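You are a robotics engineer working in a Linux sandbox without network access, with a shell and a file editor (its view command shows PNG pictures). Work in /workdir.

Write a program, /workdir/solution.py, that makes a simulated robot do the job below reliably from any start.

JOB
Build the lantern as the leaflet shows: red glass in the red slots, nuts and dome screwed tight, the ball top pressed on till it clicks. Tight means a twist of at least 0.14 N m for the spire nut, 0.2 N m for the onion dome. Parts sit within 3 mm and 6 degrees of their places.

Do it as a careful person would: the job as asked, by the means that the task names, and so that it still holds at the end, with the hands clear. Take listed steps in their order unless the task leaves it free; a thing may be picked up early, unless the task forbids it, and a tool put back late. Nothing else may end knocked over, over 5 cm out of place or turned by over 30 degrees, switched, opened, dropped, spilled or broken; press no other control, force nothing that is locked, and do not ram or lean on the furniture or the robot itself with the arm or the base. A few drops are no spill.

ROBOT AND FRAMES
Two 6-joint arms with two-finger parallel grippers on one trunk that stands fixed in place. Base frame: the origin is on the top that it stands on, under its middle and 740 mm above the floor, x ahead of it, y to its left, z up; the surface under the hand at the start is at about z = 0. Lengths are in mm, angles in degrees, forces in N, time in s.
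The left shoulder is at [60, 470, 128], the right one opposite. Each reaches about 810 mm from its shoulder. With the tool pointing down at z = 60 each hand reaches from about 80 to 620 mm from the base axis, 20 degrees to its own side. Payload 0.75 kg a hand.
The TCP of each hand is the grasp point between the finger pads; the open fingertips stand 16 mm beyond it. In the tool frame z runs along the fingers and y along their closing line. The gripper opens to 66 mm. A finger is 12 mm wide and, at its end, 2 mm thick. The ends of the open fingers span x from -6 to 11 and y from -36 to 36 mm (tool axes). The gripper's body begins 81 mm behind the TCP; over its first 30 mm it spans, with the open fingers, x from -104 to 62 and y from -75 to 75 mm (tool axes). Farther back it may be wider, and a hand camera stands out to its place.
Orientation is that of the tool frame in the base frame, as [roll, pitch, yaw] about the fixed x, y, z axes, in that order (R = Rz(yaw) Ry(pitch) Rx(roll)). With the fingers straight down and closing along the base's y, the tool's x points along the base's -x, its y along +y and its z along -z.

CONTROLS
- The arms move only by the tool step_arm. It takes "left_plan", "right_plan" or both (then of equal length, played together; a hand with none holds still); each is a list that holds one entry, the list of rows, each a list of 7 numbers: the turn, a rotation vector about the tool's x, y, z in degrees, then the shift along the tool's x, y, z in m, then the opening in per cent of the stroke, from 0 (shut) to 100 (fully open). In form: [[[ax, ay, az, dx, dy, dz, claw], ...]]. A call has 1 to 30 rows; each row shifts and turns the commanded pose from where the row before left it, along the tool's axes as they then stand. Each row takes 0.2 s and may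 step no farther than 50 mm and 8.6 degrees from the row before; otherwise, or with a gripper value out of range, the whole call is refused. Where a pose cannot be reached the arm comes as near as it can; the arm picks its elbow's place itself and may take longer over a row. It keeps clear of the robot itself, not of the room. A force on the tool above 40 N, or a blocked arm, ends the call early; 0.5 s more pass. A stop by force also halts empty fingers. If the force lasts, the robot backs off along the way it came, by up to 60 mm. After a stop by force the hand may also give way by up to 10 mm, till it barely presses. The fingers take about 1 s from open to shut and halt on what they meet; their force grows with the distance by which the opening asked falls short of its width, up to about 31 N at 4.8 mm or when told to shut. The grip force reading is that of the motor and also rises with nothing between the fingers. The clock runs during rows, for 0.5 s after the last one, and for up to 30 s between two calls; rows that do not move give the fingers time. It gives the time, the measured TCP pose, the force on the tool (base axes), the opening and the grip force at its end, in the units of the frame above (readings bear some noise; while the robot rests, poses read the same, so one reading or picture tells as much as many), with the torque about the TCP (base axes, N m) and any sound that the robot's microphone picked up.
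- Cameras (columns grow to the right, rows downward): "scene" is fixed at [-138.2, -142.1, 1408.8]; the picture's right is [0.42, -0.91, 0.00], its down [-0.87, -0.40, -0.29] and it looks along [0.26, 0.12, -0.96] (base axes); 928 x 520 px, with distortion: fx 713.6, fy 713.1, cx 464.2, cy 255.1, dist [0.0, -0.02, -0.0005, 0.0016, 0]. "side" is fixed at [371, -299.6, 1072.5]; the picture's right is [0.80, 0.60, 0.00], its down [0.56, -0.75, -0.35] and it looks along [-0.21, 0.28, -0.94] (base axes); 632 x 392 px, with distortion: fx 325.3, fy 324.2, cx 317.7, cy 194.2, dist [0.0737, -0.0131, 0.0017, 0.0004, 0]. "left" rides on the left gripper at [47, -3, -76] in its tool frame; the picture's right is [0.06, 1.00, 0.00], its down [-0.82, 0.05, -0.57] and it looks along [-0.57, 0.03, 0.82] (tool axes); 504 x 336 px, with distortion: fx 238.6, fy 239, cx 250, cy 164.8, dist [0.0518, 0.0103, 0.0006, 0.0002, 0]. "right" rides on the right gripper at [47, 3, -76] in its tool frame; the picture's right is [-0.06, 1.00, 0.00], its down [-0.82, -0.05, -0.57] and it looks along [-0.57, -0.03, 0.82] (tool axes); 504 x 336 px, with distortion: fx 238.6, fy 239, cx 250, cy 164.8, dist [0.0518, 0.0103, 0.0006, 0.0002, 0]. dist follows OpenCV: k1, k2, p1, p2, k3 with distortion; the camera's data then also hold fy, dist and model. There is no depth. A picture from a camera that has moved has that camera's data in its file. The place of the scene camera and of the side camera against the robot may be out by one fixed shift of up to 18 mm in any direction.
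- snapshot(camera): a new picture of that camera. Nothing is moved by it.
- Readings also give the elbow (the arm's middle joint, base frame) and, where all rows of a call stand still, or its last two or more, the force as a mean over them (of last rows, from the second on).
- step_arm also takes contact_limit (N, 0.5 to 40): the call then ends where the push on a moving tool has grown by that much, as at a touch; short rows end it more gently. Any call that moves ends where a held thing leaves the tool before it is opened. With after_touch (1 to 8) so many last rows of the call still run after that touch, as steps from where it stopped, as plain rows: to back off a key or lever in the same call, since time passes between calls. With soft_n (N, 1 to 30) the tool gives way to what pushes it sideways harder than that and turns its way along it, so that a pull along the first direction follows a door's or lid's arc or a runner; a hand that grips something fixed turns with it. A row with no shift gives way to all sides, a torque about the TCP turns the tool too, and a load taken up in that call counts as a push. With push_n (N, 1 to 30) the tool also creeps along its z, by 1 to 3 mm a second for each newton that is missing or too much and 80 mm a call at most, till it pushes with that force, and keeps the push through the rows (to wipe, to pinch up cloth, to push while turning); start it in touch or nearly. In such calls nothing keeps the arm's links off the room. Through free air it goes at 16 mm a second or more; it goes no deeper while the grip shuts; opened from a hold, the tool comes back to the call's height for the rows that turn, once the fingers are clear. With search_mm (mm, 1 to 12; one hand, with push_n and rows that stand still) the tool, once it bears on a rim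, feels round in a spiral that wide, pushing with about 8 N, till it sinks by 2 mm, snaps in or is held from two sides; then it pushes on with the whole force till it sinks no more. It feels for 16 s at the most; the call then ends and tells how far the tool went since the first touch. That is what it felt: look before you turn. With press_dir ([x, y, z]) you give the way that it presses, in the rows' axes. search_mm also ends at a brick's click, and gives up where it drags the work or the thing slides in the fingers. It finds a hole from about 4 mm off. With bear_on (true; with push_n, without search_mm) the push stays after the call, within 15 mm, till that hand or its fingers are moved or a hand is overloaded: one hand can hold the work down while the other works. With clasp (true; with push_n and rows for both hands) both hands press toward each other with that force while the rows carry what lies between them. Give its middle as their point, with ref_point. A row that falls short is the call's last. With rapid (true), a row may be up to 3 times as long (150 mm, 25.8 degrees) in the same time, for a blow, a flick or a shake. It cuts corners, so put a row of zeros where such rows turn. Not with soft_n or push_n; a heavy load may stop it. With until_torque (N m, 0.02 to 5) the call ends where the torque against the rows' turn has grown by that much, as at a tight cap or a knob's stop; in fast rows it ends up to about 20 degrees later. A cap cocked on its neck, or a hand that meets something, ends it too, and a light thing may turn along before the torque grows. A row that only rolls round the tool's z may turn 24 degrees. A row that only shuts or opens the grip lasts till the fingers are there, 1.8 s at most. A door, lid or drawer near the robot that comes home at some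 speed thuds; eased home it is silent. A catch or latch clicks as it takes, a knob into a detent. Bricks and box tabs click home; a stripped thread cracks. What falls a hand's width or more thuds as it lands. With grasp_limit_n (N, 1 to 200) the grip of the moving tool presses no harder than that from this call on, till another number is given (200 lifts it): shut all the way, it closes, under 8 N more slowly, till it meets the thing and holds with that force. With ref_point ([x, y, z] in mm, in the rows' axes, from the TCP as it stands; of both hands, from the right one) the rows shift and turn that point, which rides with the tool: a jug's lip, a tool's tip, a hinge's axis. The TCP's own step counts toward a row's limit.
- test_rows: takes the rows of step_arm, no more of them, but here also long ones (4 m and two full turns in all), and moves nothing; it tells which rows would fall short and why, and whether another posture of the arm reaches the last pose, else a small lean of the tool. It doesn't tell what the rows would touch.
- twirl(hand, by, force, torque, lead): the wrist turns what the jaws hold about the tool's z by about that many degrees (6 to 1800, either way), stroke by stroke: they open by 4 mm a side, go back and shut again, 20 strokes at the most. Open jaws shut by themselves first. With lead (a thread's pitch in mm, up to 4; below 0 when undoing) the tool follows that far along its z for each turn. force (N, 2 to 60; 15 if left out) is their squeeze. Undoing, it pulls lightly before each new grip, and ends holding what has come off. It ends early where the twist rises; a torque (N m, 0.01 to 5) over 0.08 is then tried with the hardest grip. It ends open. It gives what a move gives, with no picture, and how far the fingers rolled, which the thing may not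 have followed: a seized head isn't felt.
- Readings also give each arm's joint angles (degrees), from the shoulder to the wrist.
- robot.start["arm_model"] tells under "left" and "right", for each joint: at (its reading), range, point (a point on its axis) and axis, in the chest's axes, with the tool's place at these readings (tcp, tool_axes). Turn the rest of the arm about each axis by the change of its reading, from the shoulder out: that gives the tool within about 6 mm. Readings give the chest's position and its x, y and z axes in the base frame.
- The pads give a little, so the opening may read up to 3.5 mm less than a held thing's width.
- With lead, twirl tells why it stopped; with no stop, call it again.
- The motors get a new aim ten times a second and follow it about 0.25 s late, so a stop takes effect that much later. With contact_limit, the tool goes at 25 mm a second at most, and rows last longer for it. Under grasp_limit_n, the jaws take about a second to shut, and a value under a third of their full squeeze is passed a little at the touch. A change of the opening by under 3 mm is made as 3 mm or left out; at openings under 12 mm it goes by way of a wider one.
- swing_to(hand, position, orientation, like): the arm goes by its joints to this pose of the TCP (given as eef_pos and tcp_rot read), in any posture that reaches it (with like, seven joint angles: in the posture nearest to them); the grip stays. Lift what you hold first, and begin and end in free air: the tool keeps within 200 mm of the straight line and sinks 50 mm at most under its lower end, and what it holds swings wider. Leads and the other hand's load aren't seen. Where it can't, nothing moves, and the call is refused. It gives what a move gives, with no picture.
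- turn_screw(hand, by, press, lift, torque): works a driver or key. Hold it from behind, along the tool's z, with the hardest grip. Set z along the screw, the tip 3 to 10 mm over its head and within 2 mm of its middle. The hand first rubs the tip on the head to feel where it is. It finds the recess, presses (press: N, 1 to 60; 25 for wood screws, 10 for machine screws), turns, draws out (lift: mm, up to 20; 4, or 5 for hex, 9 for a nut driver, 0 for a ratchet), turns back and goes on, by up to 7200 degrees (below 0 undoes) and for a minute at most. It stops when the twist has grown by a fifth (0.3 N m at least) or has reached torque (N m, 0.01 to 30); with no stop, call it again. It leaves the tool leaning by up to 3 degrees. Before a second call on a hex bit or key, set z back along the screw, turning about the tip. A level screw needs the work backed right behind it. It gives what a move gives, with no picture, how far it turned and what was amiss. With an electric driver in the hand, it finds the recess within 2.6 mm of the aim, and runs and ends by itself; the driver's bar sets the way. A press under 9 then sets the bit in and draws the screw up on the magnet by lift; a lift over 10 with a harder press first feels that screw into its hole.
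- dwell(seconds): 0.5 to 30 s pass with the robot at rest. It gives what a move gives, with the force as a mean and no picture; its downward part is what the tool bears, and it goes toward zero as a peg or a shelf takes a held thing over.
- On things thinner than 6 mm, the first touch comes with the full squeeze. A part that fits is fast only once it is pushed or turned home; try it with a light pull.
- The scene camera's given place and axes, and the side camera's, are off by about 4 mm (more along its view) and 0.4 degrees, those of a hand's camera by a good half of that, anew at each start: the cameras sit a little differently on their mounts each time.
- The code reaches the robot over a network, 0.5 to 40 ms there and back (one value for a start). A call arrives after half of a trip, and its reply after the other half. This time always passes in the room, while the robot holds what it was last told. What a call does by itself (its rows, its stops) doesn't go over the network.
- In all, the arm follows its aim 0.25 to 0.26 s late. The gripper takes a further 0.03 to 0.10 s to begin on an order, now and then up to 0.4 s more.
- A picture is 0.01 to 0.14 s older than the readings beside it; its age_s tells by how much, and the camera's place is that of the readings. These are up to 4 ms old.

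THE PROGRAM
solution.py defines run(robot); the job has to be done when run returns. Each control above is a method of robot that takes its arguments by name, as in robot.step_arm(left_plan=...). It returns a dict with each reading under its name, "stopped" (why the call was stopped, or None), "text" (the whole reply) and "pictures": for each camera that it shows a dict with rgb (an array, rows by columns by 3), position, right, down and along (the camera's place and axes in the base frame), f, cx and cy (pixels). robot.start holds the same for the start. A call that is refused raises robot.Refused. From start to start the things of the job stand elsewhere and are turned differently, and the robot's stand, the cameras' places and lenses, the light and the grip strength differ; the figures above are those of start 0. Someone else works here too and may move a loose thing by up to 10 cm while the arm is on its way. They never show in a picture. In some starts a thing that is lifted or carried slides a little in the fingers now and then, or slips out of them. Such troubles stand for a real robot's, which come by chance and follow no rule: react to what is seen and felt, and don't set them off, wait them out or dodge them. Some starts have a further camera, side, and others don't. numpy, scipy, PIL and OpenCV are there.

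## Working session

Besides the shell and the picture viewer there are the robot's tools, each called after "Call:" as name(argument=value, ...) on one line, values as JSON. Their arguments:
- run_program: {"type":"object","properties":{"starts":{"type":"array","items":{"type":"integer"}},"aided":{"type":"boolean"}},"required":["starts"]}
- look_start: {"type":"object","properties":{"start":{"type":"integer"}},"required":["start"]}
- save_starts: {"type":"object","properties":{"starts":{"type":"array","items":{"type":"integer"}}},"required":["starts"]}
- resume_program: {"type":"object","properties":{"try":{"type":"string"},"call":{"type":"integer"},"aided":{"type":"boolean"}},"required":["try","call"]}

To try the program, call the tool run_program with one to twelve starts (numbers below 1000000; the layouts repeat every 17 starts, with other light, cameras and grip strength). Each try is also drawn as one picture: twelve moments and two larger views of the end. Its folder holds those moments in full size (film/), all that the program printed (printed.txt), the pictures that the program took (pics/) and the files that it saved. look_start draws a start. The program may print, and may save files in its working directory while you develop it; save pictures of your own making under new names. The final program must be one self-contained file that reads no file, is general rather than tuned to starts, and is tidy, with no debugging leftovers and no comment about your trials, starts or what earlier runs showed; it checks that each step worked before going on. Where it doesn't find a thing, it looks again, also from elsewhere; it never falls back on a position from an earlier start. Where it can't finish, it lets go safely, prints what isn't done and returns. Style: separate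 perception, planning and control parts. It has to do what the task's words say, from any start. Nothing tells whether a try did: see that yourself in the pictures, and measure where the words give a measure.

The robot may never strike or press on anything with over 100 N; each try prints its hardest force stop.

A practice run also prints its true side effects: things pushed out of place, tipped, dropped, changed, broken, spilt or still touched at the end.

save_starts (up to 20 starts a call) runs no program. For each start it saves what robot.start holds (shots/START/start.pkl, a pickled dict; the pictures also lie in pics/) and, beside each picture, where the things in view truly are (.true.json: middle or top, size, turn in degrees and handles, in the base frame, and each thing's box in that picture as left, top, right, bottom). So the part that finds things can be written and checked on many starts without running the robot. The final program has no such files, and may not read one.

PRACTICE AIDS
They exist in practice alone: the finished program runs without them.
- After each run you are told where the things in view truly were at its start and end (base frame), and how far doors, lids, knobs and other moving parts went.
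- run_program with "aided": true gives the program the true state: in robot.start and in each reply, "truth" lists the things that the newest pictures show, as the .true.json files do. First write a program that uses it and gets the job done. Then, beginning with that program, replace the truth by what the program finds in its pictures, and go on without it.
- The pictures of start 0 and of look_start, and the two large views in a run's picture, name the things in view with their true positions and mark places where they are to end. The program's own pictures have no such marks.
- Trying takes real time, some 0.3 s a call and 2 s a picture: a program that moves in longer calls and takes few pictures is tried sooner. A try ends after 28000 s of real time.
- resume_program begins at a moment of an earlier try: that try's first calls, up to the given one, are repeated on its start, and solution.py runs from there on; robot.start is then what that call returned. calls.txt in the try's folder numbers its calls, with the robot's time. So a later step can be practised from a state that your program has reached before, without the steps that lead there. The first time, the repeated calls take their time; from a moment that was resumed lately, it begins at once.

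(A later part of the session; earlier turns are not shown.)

```bash
cd /workdir && ls && ls src dev runs && wc -l src/* dev/*.py && cat src/a_geometry.py src/b_parts.py
```

```text
dev
pics
runs
shots
solution.py
src
start0
dev:
an1.py
an2.py
ba0.py
build.py
fake.py
kin0.py
lib.py
mont.py
state.py
t1.py
t10.py
t11.py
t12.py
t13.py
t14.py
t15.py
t16.py
t17.py
t18.py
t19.py
t2.py
t20.py
t21.py
t22.py
t3.py
t4.py
t5.py
t6.py
t7.py
t8.py
t9.py
top.py
trace.py
x1.py
x2.py
x3.py
x4.py
zoom.py

runs:
002_start0
003_start0
004_start0
004_start2
004_start4
005_start0
005_start2
006_start0
006_start2
007_start0
007_start2
007_start5
008_start5

src:
a_geometry.py
b_parts.py
c_tracker.py
d_world.py
e_search.py
f_planner.py
g_control.py
h_lookout.py
i_handling.py
   248 src/a_geometry.py
    94 src/b_parts.py
   188 src/c_tracker.py
   212 src/d_world.py
   157 src/e_search.py
   280 src/f_planner.py
   158 src/g_control.py
   216 src/h_lookout.py
   164 src/i_handling.py
    21 dev/an1.py
    22 dev/an2.py
    27 dev/ba0.py
     4 dev/build.py
    24 dev/fake.py
    28 dev/kin0.py
    90 dev/lib.py
    15 dev/mont.py
    27 dev/state.py
    26 dev/t1.py
    12 dev/t10.py
    45 dev/t11.py
    17 dev/t12.py
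    10 dev/t13.py
    15 dev/t14.py
     5 dev/t15.py
    26 dev/t16.py
     9 dev/t17.py
    13 dev/t18.py
    23 dev/t19.py
    14 dev/t2.py
    15 dev/t20.py
    13 dev/t21.py
    15 dev/t22.py
    33 dev/t3.py
     6 dev/t4.py
    30 dev/t5.py
    37 dev/t6.py
    11 dev/t7.py
    10 dev/t8.py
    10 dev/t9.py
    12 dev/top.py
    57 dev/trace.py
    45 dev/x1.py
    21 dev/x2.py
    40 dev/x3.py
    34 dev/x4.py
    18 dev/zoom.py
  2597 total
"""Builds the candle lantern with two arms and their hand cameras.

Lengths are in mm and angles in degrees. A pose is a 4 x 4 matrix; a twist is a shift (3)
followed by a rotation vector (3).
"""
import itertools
from functools import cached_property

import cv2
import numpy as np
from scipy.spatial import ConvexHull, cKDTree
from scipy.spatial.transform import Rotation

RAD = np.pi / 180


# ======================================================================================
# Geometry
# ======================================================================================

def pose(shift=(0, 0, 0), rotation=None):
    T = np.eye(4)
    T[:3, 3] = shift
    if rotation is not None:
        T[:3, :3] = rotation
    return T


def turn(axis, angle):
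    """The pose that turns about the axis 0 (x), 1 (y) or 2 (z)."""
    T = np.eye(4)
    i, j = (axis + 1) % 3, (axis + 2) % 3
    T[i, i] = T[j, j] = np.cos(angle * RAD)
    T[j, i] = np.sin(angle * RAD)
    T[i, j] = -T[j, i]
    return T


def planar(x, y, yaw=0.0, z=0.0):
    return pose((x, y, z)) @ turn(2, yaw)


def inverse(T):
    return pose(-T[:3, :3].T @ T[:3, 3], T[:3, :3].T)


def carry(T, points):
    return np.asarray(points, float) @ T[:3, :3].T + T[:3, 3]


def from_twist(twist):
    return pose(twist[:3], cv2.Rodrigues(np.asarray(twist[3:], float) * RAD)[0])


def to_twist(T):
    return np.r_[T[:3, 3], Rotation.from_matrix(T[:3, :3]).as_rotvec(degrees=True)]


def adjoint(T):
    """The matrix that takes a twist about the frame T to the same twist about the frame that T is given in."""
    A = np.kron(np.eye(2), T[:3, :3])
    A[:3, 3:] = np.cross(T[:3, 3], T[:3, :3].T).T * RAD
    return A


def unit(v):
    return v / (np.linalg.norm(v, axis=-1, keepdims=True) + 1e-12)


def heading(v):
    return np.arctan2(v[1], v[0]) / RAD


def wrap(angle, period=360.0):
    return (angle + period / 2) % period - period / 2


def angle_between(a, b):
    return np.arccos(np.clip(unit(a) @ unit(b), -1, 1)) / RAD


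def polar(radius, angle, z=0.0):
    return np.array([radius * np.cos(angle * RAD), radius * np.sin(angle * RAD), z])


def lifted(T, height):
    return pose((0, 0, height)) @ T


class Block:
    """A convex solid with flat faces, given by its corners."""

    def __init__(self, corners, weight=1.0):
        self.corners = np.asarray(corners, float)
        self.weight = weight
        hull = ConvexHull(self.corners)
        self.planes = np.unique(hull.equations.round(5), axis=0)
        self.triangles = self.corners[hull.simplices]
        self.edges = []
        for face, neighbours in enumerate(hull.neighbors):
            for k, other in enumerate(neighbours):
                n1, n2 = hull.equations[face, :3], hull.equations[other, :3]
                if other > face and n1 @ n2 < 0.99:
                    a, b = self.corners[np.delete(hull.simplices[face], k)]
                    self.edges.append((a, b, n1, n2))

    def moved(self, T):
        return Block(carry(T, self.corners), self.weight)

    def surface(self, spacing):
        points = []
        for a, b, c in self.triangles:
            steps = np.linspace(0, 1, 2 + int(np.linalg.norm([b - a, c - b, a - c], axis=1).max() / spacing))
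            u, v = np.meshgrid(steps, steps)
            points.append(a + np.outer(u[u + v < 1.001], b - a) + np.outer(v[u + v < 1.001], c - a))
        return np.vstack(points)

    def edge_samples(self, eye, pitch):
        """Rows of point, tangent, outward direction and outline flag, for the edges seen from the eye."""
        rows = []
        for a, b, n1, n2 in self.edges:
            front1, front2 = n1 @ (eye - a) > 0, n2 @ (eye - a) > 0
            if front1 or front2:
                rows.append(line_samples(a, b, n1 + n2, front1 != front2, eye, pitch))
        return rows


class Lathe:
    """A turned solid about an upright axis; the profile (radius, z) runs up the outside."""

    def __init__(self, profile, at=(0, 0, 0), weight=1.0):
        self.profile = np.asarray(profile, float)
        self.at = np.asarray(at, float)
        self.weight = weight
        step = np.diff(self.profile, axis=0)
        self.normals = unit(np.c_[step[:, 1], -step[:, 0]])
        self.cones = np.array([[*self.at[:2], a[1] + self.at[2], b[1] + self.at[2], a[0], (b[0] - a[0]) / (b[1] - a[1])]
                               for a, b in zip(self.profile, self.profile[1:]) if b[1] > a[1]])

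    def moved(self, T):
        return Lathe(self.profile, carry(T, self.at), self.weight)

    def surface(self, spacing):
        rings = [ring for a, b in zip(self.profile, self.profile[1:])
                 for ring in np.linspace(a, b, 2 + int(np.linalg.norm(b - a) / spacing))]
        return self.at + [polar(r, angle, z) for r, z in rings
                          for angle in np.linspace(0, 360, 5 + int(2 * np.pi * r / spacing))]

    def edge_samples(self, eye, pitch):
        rows = []
        for x, y, z0, z1, r0, slope in self.cones:
            away = eye[:2] - (x, y)
            cosine = (r0 + slope * (eye[2] - z0)) / (np.hypot(*away) + 1e-9)
            for side in (-1, 1) if abs(cosine) < 1 else ():
                out = polar(1, heading(away) + side * np.arccos(cosine) / RAD)
                a, b = (x, y, z0) + r0 * out, (x, y, z1) + (r0 + slope * (z1 - z0)) * out
                rows.append(line_samples(a, b, out - (0, 0, slope), True, eye, pitch))
        for (r, z), n1, n2 in zip(self.profile[1:], self.normals, self.normals[1:]):
            centre = self.at + (0, 0, z)
            count = max(8, int(2 * np.pi * r / (pitch * np.linalg.norm(eye - centre))))
            angles = np.arange(count) * 2 * np.pi / count
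            out = np.c_[np.cos(angles), np.sin(angles), np.zeros(count)]
            points = centre + r * out
            normals = [n[0] * out + (0, 0, n[1]) for n in (n1, n2)]
            front1, front2 = [np.sum(n * (eye - points), axis=1) > 0 for n in normals]
            outline = front1 != front2
            tangents = np.c_[-out[:, 1], out[:, 0], out[:, 2]]
            rows.append(np.c_[points, tangents, normals[0] + normals[1], outline][outline | (front1 & (n1 @ n2 < 0.75))])
        return rows


def line_samples(a, b, outward, outline, eye, pitch):
    count = int(np.linalg.norm(unit(a - eye) - unit(b - eye)) / pitch + 0.6)
    points = a + (b - a) * ((np.arange(count) + 0.5) / max(count, 1))[:, None]
    return np.c_[points, np.tile([*unit(b - a), *outward, outline], (count, 1))]


def box(xs, ys, zs, weight=1.0):
    return Block(list(itertools.product(xs, ys, zs)), weight)


def hexagon(radius, zs, weight=1.0):
    return Block([polar(radius, 60 * k, z) for k in range(6) for z in zs], weight)


class Shape:
    """A rigid set of solids."""

    def __init__(self, solids):
        self.solids = list(solids)
        blocks = [s.planes for s in self.solids if isinstance(s, Block)]
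        self.planes = np.vstack(blocks + [np.zeros((0, 4))])
        self.first_plane = np.cumsum([0] + [len(b) for b in blocks])[:-1]
        self.cones = np.vstack([s.cones for s in self.solids if isinstance(s, Lathe)] + [np.zeros((0, 6))])
        corners = [s.corners for s in self.solids if isinstance(s, Block)]
        corners += [[(x + r, y + r, z1), (x - r, y - r, z0)]
                    for x, y, z0, z1, r0, k in self.cones for r in [max(r0, r0 + k * (z1 - z0))]]
        low, high = np.vstack(corners).min(axis=0), np.vstack(corners).max(axis=0)
        self.low, self.high = low, high
        self.centre, self.radius = (low + high) / 2, np.linalg.norm(high - low) / 2

    @cached_property
    def cloud(self):
        """Points spread over the surface."""
        spacing = np.clip((self.radius / 60) ** 2, 3, 20)
        points = np.vstack([solid.surface(spacing) for solid in self.solids])
        return points[np.unique((points / spacing).round(), axis=0, return_index=True)[1]]

    def contains(self, points):
        inside = np.zeros(len(points), bool)
        if len(self.planes):
            depths = points @ self.planes[:, :3].T + self.planes[:, 3]
            inside |= (np.maximum.reduceat(depths, self.first_plane, axis=1) <= 0).any(axis=1)
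        for x, y, z0, z1, r0, slope in self.cones:
            z = points[:, 2]
            inside |= (z >= z0) & (z <= z1) & (np.hypot(points[:, 0] - x, points[:, 1] - y) <= r0 + slope * (z - z0))
        return inside

    def hit(self, eye, ends, reach=1.0, shrink=0.0):
        """Which of the rays from the eye through the ends meet a solid within reach times their length."""
        result = np.zeros(len(ends), bool)
        near = np.linalg.norm(np.cross(unit(ends - eye), self.centre - eye), axis=1) < self.radius - min(shrink, 0)
        d = (ends - eye)[near] + 1e-9
        met = np.zeros(len(d), bool)
        if len(self.planes):
            rate = d @ self.planes[:, :3].T
            t = -(self.planes[:, :3] @ eye + self.planes[:, 3] + shrink) / rate
            enter = np.maximum.reduceat(np.where(rate < 0, t, 0), self.first_plane, axis=1)
            leave = np.minimum.reduceat(np.where(rate > 0, t, reach), self.first_plane, axis=1)
            met |= (np.maximum(enter, 0) < np.minimum(leave, reach)).any(axis=1)
        if len(self.cones):
            x, y, z0, z1, r0, slope = self.cones.T
            dx, dy, dz = d.T[:, :, None]
            ta, tb = (z0 + shrink / 4 - eye[2]) / dz, (z1 - shrink / 4 - eye[2]) / dz
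            enter, leave = np.maximum(np.minimum(ta, tb), 0), np.minimum(np.maximum(ta, tb), reach)
            ox, oy, r = eye[0] - x, eye[1] - y, r0 - shrink + slope * (eye[2] - z0)
            a = dx * dx + dy * dy - (slope * dz) ** 2
            b = ox * dx + oy * dy - r * slope * dz
            c = ox * ox + oy * oy - r * r
            nearest = np.clip(-b / np.maximum(a, 1e-9), enter, np.maximum(enter, leave))
            met |= ((enter < leave) & ((a * nearest + 2 * b) * nearest + c < 0)).any(axis=1)
        result[near] = met
        return result

    def edge_samples(self, eye, pitch):
        rows = [np.c_[r, np.full(len(r), s.weight)] for s in self.solids if s.weight for r in s.edge_samples(eye, pitch)]
        return np.vstack(rows + [np.zeros((0, 11))])


# ======================================================================================
# The kit and the gripper
# ======================================================================================

PLATE_TOP, SLOT_TOP, COLUMN_TOP, ROOF_TOP = 16.0, 26.0, 112.0, 116.0
LONG_ROD, SHORT_ROD = 125.6, 91.4
ROD_CIRCLE = 62.25
SLOT_CIRCLE = ROD_CIRCLE * np.cos(30 * RAD)
RACK_TOP, RACK_PITCH, PEG = 12.0, 50.0, 20.0
FULL_OPENING = 66.0


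class Kind:
    """A kind of thing.

    grip: the height on its axis at which the pads cross it, its width there, and how far the fingertips go beyond.
    period: the turn about its axis after which it looks the same; 0 for a round thing.
    lying: the height of its axis when it lies on its side.
    """

    def __init__(self, name, solids, period=0, grip=(0, 0, 0), lying=None):
        self.name, self.shape, self.period, self.lying = name, Shape(solids), period, lying
        self.grip_height, self.width, self.beyond = grip
        self.opening = min(self.width + 22, FULL_OPENING)


def rod_place(k, z=0.0):
    """The place of a rod on the base; the even ones are long."""
    return turn(2, 60 * k) @ pose((ROD_CIRCLE, 0, z))


def slot_place(k):
    return turn(2, 60 * k + 30) @ planar(SLOT_CIRCLE, 0, 90, PLATE_TOP)


def rack_place(k, yaw=0.0):
    return planar(RACK_PITCH * (k - 2.5), 0, yaw, RACK_TOP)


def slot_walls(T, gap):
    return [box((-20, 20), (side * gap, side * 4), (0, SLOT_TOP - PLATE_TOP), 0.6).moved(T) for side in (-1, 1)]


def base_solids():
    solids = [hexagon(85.6, (0, 8.5)), hexagon(80, (8.5, PLATE_TOP)),
              Lathe([(0, 16), (4.3, 16), (4.3, 21), (0, 21)], weight=0.2)]
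    for k in range(6):
        top = SHORT_ROD if k % 2 else LONG_ROD
        solids.append(Lathe([(0, 16), (2.65, 16), (2.65, top - 0.7), (2, top), (0, top)]).moved(rod_place(k)))
        solids += slot_walls(slot_place(k), 2.4)
    return solids


def roof_solids():
    holes = [Lathe([(3.51, 3.99), (3.51, 4), (3.5, 4), (3.5, 0)]).moved(rod_place(k)) for k in (0, 2, 4)]
    return [hexagon(80, (0, 4)), Lathe([(0, 4), (24.5, 4), (24.5, 28.5), (22.3, 28.5), (22.3, 0)])] + holes


BASE = Kind("base", base_solids(), 120)
LEAFLET = Kind("leaflet", [Block([(x, y, z) for x, z in ((-85, 0), (85, 0), (70, 270)) for y in (-210, 210)])], 360)
COLUMN_RACK = Kind("column rack", [box((-150, 150), (-26, 26), (0, RACK_TOP))]
                   + [Lathe([(0, 0), (2.4, 0), (2.4, PEG), (0, PEG)], weight=0).moved(rack_place(k)) for k in range(6)], 180)
PANEL_RACK = Kind("panel rack", [box((-151, 151), (-34.5, 34.5), (0, RACK_TOP))]
                  + [wall for k in range(6) for wall in slot_walls(rack_place(k, 60), 2.9)], 180)
SOCKET = Kind("socket", [Lathe([(0, 0), (18, 0), (18, 2.8), (15.4, 7.6), (15.4, 27.5), (12.4, 27.5), (12.4, 12)])],
              grip=(23, 30.6, 6))
CANDLE = Kind("candle", [Lathe([(0, 0), (10.9, 0), (10.9, 48), (0, 48)])], grip=(39, 22, 7), lying=10.9)
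COLUMN = Kind("column", [Lathe([(0, 0), (8, 0), (8, 5.4), (6, 7.4), (6, 42.5), (8, 49), (6, 55.5), (6, 86), (8, 88),
                                (8, 96), (4.4, 96), (3.1, 94.5), (3.1, 86)])], grip=(91, 16, 9), lying=8)
PANEL = Kind("panel", [box((-22.2, 22.2), (-1.2, 1.2), (0, 92.5))], 180, grip=(82, 2.4, 9))
ROOF = Kind("roof", roof_solids(), 120, grip=(17, 49, 9))
NUT = Kind("nut", [Lathe([(0, 0), (9, 0), (9, 11.6), (3.9, 15), (4.9, 16.8), (6.1, 19.2), (5.5, 22), (0.4, 26.5),
                          (0, 26.5)])], grip=(8, 18, 5), lying=9)
DOME = Kind("dome", [Lathe([(0, 0), (29.3, 0), (29.3, 8.6), (29.9, 14), (28.7, 20.1), (25.1, 27), (17.3, 34), (10.1, 40.8),
                            (7, 47.7), (2.5, 47.7), (2.5, 54.5), (0, 54.5)])], grip=(12, 59.5, 8))
BALL = Kind("ball", [Lathe([(0, 0), (7.25, 0)] + [(9.9 * np.cos(a * RAD), 9.8 + 9.9 * np.sin(a * RAD))
                                                  for a in range(-45, 91, 15)])], grip=(10, 19.8, 6))

FINGERTIP, PAD_MIDDLE = 16.0, 3.0


def finger_solids(side):
    """One finger with the gripper shut, in the tool frame."""
    blade = [(x, y, FINGERTIP) for x in (-2, 8) for y in (0, 2)] + [(x, y, -50) for x in (-23, 20) for y in (3, 36)]
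    knuckle = itertools.product((-23, 32), (2, 30), (-81, -52))
    return [Block(np.array(list(points)) * (1, side, 1), weight) for points, weight in ((blade, 1), (knuckle, 0))]


FINGERS = {side: Shape(finger_solids(side)) for side in (-1, 1)}
HAND_BODY = Shape([box((-25, 35), (-75, 75), (-111, -81)), box((30, 63), (-22, 22), (-111, -70)),
                   box((-109, -25), (-23, 23), (-130, -94)), box((-40, 45), (-38, 38), (-220, -104))])
POLE = Shape([Lathe([(0, 0), (54, 0), (54, 50), (32, 70), (32, 600), (0, 600)])])
ARM_FOOT = Shape([Lathe([(0, 0), (108, 0), (108, 22), (70, 24), (70, 170), (0, 170)])])
```

```bash
cd /workdir && cat src/c_tracker.py src/d_world.py
```

```text
# ======================================================================================
# Perception: fitting shapes to pictures
# ======================================================================================

class Picture:
    """A camera picture with its lens model, its table mask and its edge maps."""

    def __init__(self, data):
        self.rgb = np.asarray(data["rgb"], np.float32)
        self.height, self.width = self.rgb.shape[:2]
        self.focal = np.array([data["f"], data.get("fy", data["f"])])
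        self.middle = np.array([data["cx"], data["cy"]])
        self.dist = np.array(data.get("dist", [0] * 5), float)
        smooth = cv2.GaussianBlur(self.rgb, (0, 0), 0.6)
        self.gradient = np.dstack([cv2.Scharr(smooth, -1, 1, 0), cv2.Scharr(smooth, -1, 0, 1)]) / 32
        red, green, blue = np.moveaxis(cv2.GaussianBlur(self.rgb, (0, 0), 0.8), 2, 0)
        total = red + green + blue + 20
        self.blueness = (blue - red) / total
        self.redness = (red - 2 * green + blue) / total
        self.light = total / 3
        level = max(np.median(self.blueness[self.blueness > 0.06]), 0.09) if np.any(self.blueness > 0.06) else 0.15
        self.table = np.clip((self.blueness / level - 0.25) / 0.45, 0, 1).astype(np.float32)
        table_light = np.median(self.light[self.table > 0.7]) if np.any(self.table > 0.7) else 80
        self.robot = (self.table < 0.5) & (self.blueness > -0.06) & (self.light < 0.8 * table_light)
        self.edge_maps = {}

    def project(self, points):
        x, y = (points[:, :2] / np.maximum(points[:, 2:], 1)).T
        k1, k2, p1, p2, _ = self.dist
        r2 = x * x + y * y
        scale = 1 + np.minimum(r2, 3) * (k1 + k2 * np.minimum(r2, 3))
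        return np.c_[x * scale + 2 * p1 * x * y + p2 * (r2 + 2 * x * x),
                     y * scale + 2 * p2 * x * y + p1 * (r2 + 2 * y * y)] * self.focal + self.middle

    def rays(self, pixels):
        """The directions of the pixels, with a depth of 1."""
        pixels = np.asarray(pixels, float).reshape(-1, 2)
        rays = np.c_[(pixels - self.middle) / self.focal, np.ones(len(pixels))]
        for _ in range(6):
            rays[:, :2] += 0.85 * (pixels - self.project(rays)) / self.focal
        return rays

    def inside(self, pixels, margin=3):
        return np.all((pixels >= margin) & (pixels <= (self.width - 1 - margin, self.height - 1 - margin)), axis=-1)

    def edge_map(self, blur):
        """Per pixel: the edge strength with its doubled direction (2), and the table mask's slope (2)."""
        if blur not in self.edge_maps:
            gx, gy = self.gradient[..., :3], self.gradient[..., 3:]
            a, b = np.sum(gx * gx - gy * gy, axis=2), 2 * np.sum(gx * gy, axis=2)
            strength = np.sqrt(np.hypot(a, b)) + 1e-3
            gain = 1 / (strength * (strength + 14))
            maps = np.dstack([a * gain, b * gain, cv2.Scharr(self.table, -1, 1, 0) / 16, cv2.Scharr(self.table, -1, 0, 1) / 16])
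            self.edge_maps[blur] = cv2.GaussianBlur(maps, (0, 0), blur) * np.hypot(1, blur)
        return self.edge_maps[blur]


def sample(image, pixels):
    """Bilinear values of an image at a 2-D array of pixels."""
    pixels = pixels.astype(np.float32)
    return cv2.remap(image, pixels[..., 0], pixels[..., 1], cv2.INTER_LINEAR)


def covered(others, ends, reach=1.0, shrink=0.0):
    """Which rays from the camera to the ends meet one of the (shape, pose in the camera) pairs."""
    result = np.zeros(len(ends), bool)
    for shape, T in others:
        back = inverse(T)
        result |= shape.hit(back[:3, 3], carry(back, ends), reach, shrink)
    return result


class Outline:
    """The visible edge points of a shape at a pose in the camera, and how they move with a twist of it."""

    def __init__(self, picture, shape, T, others, spacing=3.0):
        self.picture = picture
        eye = inverse(T)[:3, 3]
        rows = shape.edge_samples(eye, spacing / picture.focal[0])
        points = carry(T, rows[:, :3])
        keep = (points[:, 2] > 20) & picture.inside(picture.project(points))
        rows, points = rows[keep], points[keep]
        keep = ~shape.hit(eye, rows[:, :3], 0.997, 0.25) & ~covered(others, points, 0.99, -0.6)
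        rows, points = rows[keep], points[keep]
        self.local, self.weight = rows[:, :3], rows[:, 10]
        self.pixels = picture.project(points)
        along = unit(picture.project(points + 0.1 * rows[:, 3:6] @ T[:3, :3].T) - self.pixels)
        out = picture.project(points + 0.1 * rows[:, 6:9] @ T[:3, :3].T) - self.pixels
        normals = along[:, ::-1] * (1, -1)
        self.normals = normals * np.where(np.sum(normals * out, axis=1) < 0, -1, 1)[:, None]
        beside = picture.rays(self.pixels + 2.5 * self.normals)
        self.on_table = (rows[:, 9] > 0) & ~covered([(shape, T)] + others, beside, 2000)
        self.motion = np.stack([(picture.project(carry(T @ from_twist(step), self.local)) - self.pixels) / 0.01
                                for step in 0.01 * np.eye(6)], axis=2)

    def scores(self, twists, blur):
        """How well the edge points lie on edges of the picture after each of the twists."""
        pick = slice(None, None, max(1, len(self.local) // 250))
        pixels = self.pixels[pick] + np.tensordot(twists, self.motion[pick], (1, 2))
        nx, ny = self.normals[pick].T
        table = 1.5 * self.on_table[pick]
        wanted = np.c_[nx * nx - ny * ny, 2 * nx * ny, nx * table, ny * table] * self.weight[pick, None]
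        found = sample(self.picture.edge_map(blur), pixels)
        return found.reshape(len(twists), -1) @ wanted.ravel().astype(np.float32) / self.weight[pick].sum()

    def candidates(self, reach=4.0, step=0.5):
        """For each point, the offsets along its normal at which the picture has an edge, and their strengths."""
        offsets = np.arange(-reach - step, reach + 1.5 * step, step)
        along = self.normals[:, None, ::-1] * (1, -1)
        pixels = self.pixels[:, None] + offsets[None, :, None] * self.normals[:, None]
        gradient = sum(sample(self.picture.gradient, pixels + k * along) for k in (-1, 0, 1)) / 3
        across, lengthwise = [np.linalg.norm(gradient[..., :3] * d[..., :1] + gradient[..., 3:] * d[..., 1:], axis=2)
                              for d in (self.normals[:, None], along)]
        left, middle, right = across[:, :-2], across[:, 1:-1], across[:, 2:]
        peak = (middle >= left) & (middle > right)
        places = offsets[1:-1] + step * np.clip((left - right) / (2 * (left + right - 2 * middle) - 1e-6), -0.5, 0.5)
        strength = np.maximum(middle - lengthwise[:, 1:-1] - 2, 0)
        strength = strength / (strength + 10)
        outer, inner = [sample(self.picture.table, pixels[:, 1:-1] + k * self.normals[:, None]) for k in (2, -1.5)]
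        strength *= np.where(self.on_table[:, None], 0.35 + 1.3 * np.clip(outer - inner, 0, 1), 1)
        return places, strength * peak


class Fit:
    """A shape's pose in the camera, the information that the picture gave on it, and how well it matches."""

    def __init__(self, T, information, match, count, cost):
        self.T, self.information, self.match, self.count, self.cost = T, information, match, count, cost


def rough_twists(outline, covariance, rng, keep=3):
    """The twists, drawn from the covariance and then bred, that bring the outline best onto edges."""
    root = np.linalg.cholesky(covariance)
    spread = np.sqrt(np.mean(np.sum((outline.motion @ root) ** 2, axis=(1, 2))))
    blur = next(b for b in (1.0, 2.0, 4.0) if spread < 3 * b or b == 4.0)
    draws, step = 1.3 * rng.standard_normal((2000 if spread > 2 else 300, 6)), 0.45
    draws[0] = 0
    while True:
        for _ in range(2):
            merit = outline.scores(draws @ root.T, blur) - 0.004 * np.sum(draws ** 2, axis=1)
            best = draws[np.argsort(-merit)[:25]]
            draws = np.vstack([best, np.repeat(best, 20, axis=0) + step * rng.standard_normal((500, 6))])
            step *= 0.7
        if blur == 1.0:
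            break
        blur /= 2
    chosen = []
    for twist in best @ root.T:
        if all(np.abs(outline.motion @ (twist - other)).mean() > 0.8 for other in chosen):
            chosen.append(twist)
    return chosen[:keep]


def refine(picture, shape, expected, covariance, others, twist):
    """Pulls the outline onto the nearest edges, starting at expected @ twist."""
    stiffness = np.linalg.inv(covariance)
    for widths in ((2.0, 1.5, 1.2, 1.0), (1.0, 0.8, 0.7, 0.7)):
        outline = Outline(picture, shape, expected @ from_twist(twist), others)
        count = len(outline.local)
        if count < 8:
            return None
        places, strengths = outline.candidates()
        slopes = np.einsum("ni,nij->nj", outline.normals, outline.motion)
        trust = outline.weight * min(1.0, (30 / count) ** 0.7) / 0.5 ** 2
        change = np.zeros(6)
        for width in widths:
            shares = strengths * np.exp(-0.5 * ((places - (slopes @ change)[:, None]) / width) ** 2)
            support = shares.sum(axis=1)
            targets = np.sum(shares * places, axis=1) / (support + 1e-9)
            weights = trust * support / (support + 0.2)
            information = slopes.T @ (slopes * weights[:, None])
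            change = np.linalg.solve(information + stiffness, slopes.T @ (weights * targets) - stiffness @ twist)
        twist = to_twist(from_twist(twist) @ from_twist(change))
    match = np.average(np.minimum(shares.max(axis=1) / 0.5, 1), weights=outline.weight)
    return Fit(expected @ from_twist(twist), information, match, count, twist @ stiffness @ twist)


def locate(picture, shape, expected, covariance, others):
    """Fits a shape near its expected pose in the camera; the covariance is that of a twist in its own axes."""
    covariance = covariance + 1e-4 * np.eye(6)
    outline = Outline(picture, shape, expected, others)
    if len(outline.local) < 8:
        return None
    starts = rough_twists(outline, covariance, np.random.default_rng(0))
    fits = [refine(picture, shape, expected, covariance, others, twist) for twist in starts]
    return max((f for f in fits if f), key=lambda f: f.match - 0.003 * f.cost, default=None)


# ======================================================================================
# Perception: the estimate of the arms' errors and of where the things are
# ======================================================================================

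class Kinematics:
    """One arm. Its joints: heading, upper arm and forearm from upright, forearm roll, wrist bend, hand roll."""

    def __init__(self, start, side):
        model = start["arm_model"][side]
        shoulder, elbow, wrist = np.array(model["point"], float)[[1, 3, 5]]
        self.shoulder = shoulder + start["chest position"]
        self.upper, self.fore = np.linalg.norm(elbow - shoulder), np.linalg.norm(wrist - elbow)
        self.hand = np.linalg.norm(model["tcp"] - wrist)

    def frames(self, q):
        """The poses of the elbow, the wrist and the tool."""
        elbow = pose(self.shoulder) @ turn(2, q[0]) @ turn(1, q[1]) @ pose((0, 0, self.upper)) @ turn(1, q[2])
        wrist = elbow @ pose((0, 0, self.fore)) @ turn(2, q[3]) @ turn(1, q[4])
        return elbow, wrist, wrist @ turn(2, q[5]) @ pose((0, 0, self.hand))

    def elbow_back(self, q):
        """The corner of the upper arm, which stands out behind the elbow."""
        return carry(pose(self.shoulder) @ turn(2, q[0]) @ turn(1, q[1]), (-59, 0, self.upper - 12))

    def forward(self, q):
        return self.frames(q)[2]

    def joints(self, T):
        """The joints for a tool pose, elbow up; None where it is out of reach."""
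        d = T[:3, 3] - self.hand * T[:3, 2] - self.shoulder
        length, a, b = np.linalg.norm(d), self.upper, self.fore
        if not abs(a - b) + 1 < length < a + b:
            return None
        slope = np.arctan2(np.hypot(d[0], d[1]), d[2]) / RAD
        upper = slope - np.arccos((a * a + length ** 2 - b * b) / (2 * a * length)) / RAD
        fore = slope + np.arccos((b * b + length ** 2 - a * a) / (2 * b * length)) / RAD
        M = (turn(2, heading(d)) @ turn(1, fore))[:3, :3].T @ T[:3, :3]
        return np.array([heading(d), upper, fore - upper, heading(M[:2, 2]),
                         np.arccos(np.clip(M[2, 2], -1, 1)) / RAD, heading((-M[2, 0], M[2, 1]))])

    @staticmethod
    def sag(q):
        """Numbers that grow with the weight on the shoulder, the elbow and the wrist."""
        upper, fore, hand = np.sin(np.cumsum(q[[1, 2, 4]]) * RAD)
        return np.array([0.7 * upper + 0.4 * fore + 0.1 * hand, 0.4 * fore + 0.1 * hand, 0.1 * hand])


class Thing:
    """A part, or a hand's camera. Its pose in its parent (a Thing, a Hand or None) is rest @ twist."""

    def __init__(self, kind, index):
        self.kind, self.index = kind, index
        self.parent, self.rest, self.place = None, np.eye(4), None
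        self.lost = kind is not None


class Hand:
    """What is known of one hand: its readings, and where its errors lie in the state."""

    ERRORS = (0.6, 0.8, 0.8, 1.2, 1.5, 3.0, 0.4, 0.5, 1.5)

    def __init__(self, start, side, index):
        self.side, self.index = side, index
        self.kinematics = Kinematics(start, side)
        self.camera, self.lost = None, False
        self.read(start)

    def read(self, reply):
        rotation = Rotation.from_euler("xyz", reply[self.side + "_tcp_rot"], degrees=True).as_matrix()
        self.reading = pose(reply[self.side + "_eef_pos"], rotation)
        self.q = self.kinematics.joints(self.reading)
        self.width = reply[self.side + "_gripper_width"]


class View:
    """A hand's picture, with the joints and the opening at which it was taken."""

    def __init__(self, hand, data):
        self.hand, self.width = hand, hand.width
        self.q = hand.kinematics.joints(camera_pose(data) @ inverse(hand.camera.rest))
        self.picture = Picture(data)


def camera_pose(data):
    return pose(data["position"], Rotation.from_matrix(np.array([data["right"], data["down"], data["along"]]).T).as_matrix())


class World:
    """A Kalman filter over the joints' errors, the cameras' mounts and the poses of the things."""

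    VIEW_NOISE = np.array([0.2, 0.2, 0.3, 0.07, 0.07, 0.07])

    def __init__(self, start):
        self.x, self.P = np.zeros(0), np.zeros((0, 0))
        self.things, self.hands = [], {}
        self.far_wall, self.right_wall = 680.0, -570.0
        for side in ("left", "right"):
            hand = self.hands[side] = Hand(start, side, self.grow(Hand.ERRORS))
            axes = Rotation.from_matrix(np.array(start["arm_model"][side]["tool_axes"]).T).as_matrix()
            hand.camera = Thing(None, self.grow([1.6, 1.8, 3, 0.2, 0.2, 0.2]))
            hand.camera.parent = hand
            hand.camera.rest = inverse(pose(hand.reading[:3, 3], axes)) @ camera_pose(start["pictures"][side])
        self.fixtures = [(POLE, np.eye(4))] + [(ARM_FOOT, planar(*h.kinematics.shoulder[:2])) for h in self.hands.values()]

    def grow(self, sigmas):
        n = len(self.x)
        self.x = np.r_[self.x, np.zeros(len(sigmas))]
        self.P = np.pad(self.P, (0, len(sigmas)))
        self.P[n:, n:] = np.diag(np.square(sigmas))
        return np.arange(n, len(self.x))

    def add(self, kind):
        """A thing whose place is not known yet."""
        self.things.append(Thing(kind, self.grow(np.zeros(6))))
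        return self.things[-1]

    def present(self, without=()):
        """The things whose places are known."""
        return [t for t in self.things if t not in without and not any(node.lost for node in lineage(t))]

    def children(self, parent):
        return [t for t in self.things if t.parent is parent and not t.lost]

    def assembly(self, thing):
        """The shape of a thing together with all that stands on it."""
        children = self.children(thing)
        if not children:
            return thing.kind.shape
        return Shape(thing.kind.shape.solids + [s.moved(t.rest) for t in children for s in t.kind.shape.solids])

    def put(self, thing, parent, rest, sigmas):
        """Gives a thing a new parent and pose in it, and forgets what was known of its old one."""
        thing.parent, thing.rest, thing.place, thing.lost = parent, rest, None, False
        self.x[thing.index] = self.P[thing.index] = self.P[:, thing.index] = 0
        self.loosen(thing, sigmas)

    def loosen(self, thing, sigmas):
        """Allows for a thing having moved by about this twist."""
        sigmas = np.asarray(sigmas, float)
        self.P[np.ix_(thing.index, thing.index)] += np.diag(sigmas ** 2) if sigmas.ndim == 1 else sigmas

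    def joint_errors(self, hand, q, x=None):
        errors = (self.x if x is None else x)[hand.index]
        sag = errors[6:] * hand.kinematics.sag(q)
        return errors[:6] + (0, sag[0], sag[1], 0, sag[2], 0)

    def pose(self, node, view=None, x=None):
        """The true pose of a thing or a tool, now or at the time of a view."""
        x = self.x if x is None else x
        if node is None:
            return np.eye(4)
        if isinstance(node, Hand):
            q = view.q if view and view.hand is node else node.q
            return node.kinematics.forward(q + self.joint_errors(node, q, x))
        return self.pose(node.parent, view, x) @ node.rest @ from_twist(x[node.index])

    def relative(self, thing, frame, view=None, x=None):
        return inverse(self.pose(frame, view, x)) @ self.pose(thing, view, x)

    def slopes(self, thing, frame, view=None):
        """How a thing's pose in a frame twists with the state."""
        back = inverse(self.relative(thing, frame, view))
        H = np.zeros((6, len(self.x)))
        for node in lineage(thing) ^ lineage(frame):
            for i in node.index:
                x = self.x.copy()
                x[i] += 0.01
                H[:, i] = to_twist(back @ self.relative(thing, frame, view, x)) / 0.01
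        return H

    def spread(self, thing, frame, point=(0, 0, 0)):
        """The standard error of a point of a thing as seen from a frame, in mm."""
        H = self.slopes(thing, frame)
        H = H[:3] + np.cross(H[3:].T * RAD, point).T
        return np.sqrt(np.linalg.eigvalsh(H @ self.P @ H.T).max())

    def in_view(self, view, without=()):
        """Pairs of shape and pose in the camera, for the fingers, the robot's fixed parts and all things."""
        back = inverse(self.pose(view.hand.camera, view))
        tool = back @ self.pose(view.hand, view)
        pairs = [(shape, tool @ pose((0, side * view.width / 2, 0))) for side, shape in FINGERS.items()]
        pairs += [(shape, back @ T) for shape, T in self.fixtures]
        return pairs + [(t.kind.shape, back @ self.pose(t, view)) for t in self.present(without)]

    def fit(self, view, thing, spread=0.0):
        """Fits a thing to a view; spread is the covariance of a move that it may have made."""
        H = self.slopes(thing, view.hand.camera, view)
        covariance = H @ self.P @ H.T + np.diag(self.VIEW_NOISE ** 2) + spread
        return locate(view.picture, thing.kind.shape, self.relative(thing, view.hand.camera, view), covariance,
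                      self.in_view(view, [thing]))

    def absorb(self, view, thing, fit):
        """Updates the state with a fit."""
        H = self.slopes(thing, view.hand.camera, view)
        noise = np.diag(self.VIEW_NOISE ** 2)
        prior = H @ self.P @ H.T + noise + 1e-4 * np.eye(6)
        stiffness = np.linalg.inv(prior)
        gain = self.P @ H.T @ stiffness
        self.x = self.x + gain @ to_twist(inverse(self.relative(thing, view.hand.camera, view)) @ fit.T)
        self.P = self.P - gain @ (prior - np.linalg.inv(stiffness + fit.information)) @ gain.T
        self.P = (self.P + self.P.T) / 2


def lineage(node):
    return set() if node is None else {node} | lineage(getattr(node, "parent", None))


def level_spread(T, shift, yaw, height=0.3, lean=0.2):
    """The covariance of a thing at T that may lie elsewhere on a level surface."""
    R = np.kron(np.eye(2), T[:3, :3])
    return R.T @ np.diag(np.square([shift, shift, height, lean, lean, yaw])) @ R
```

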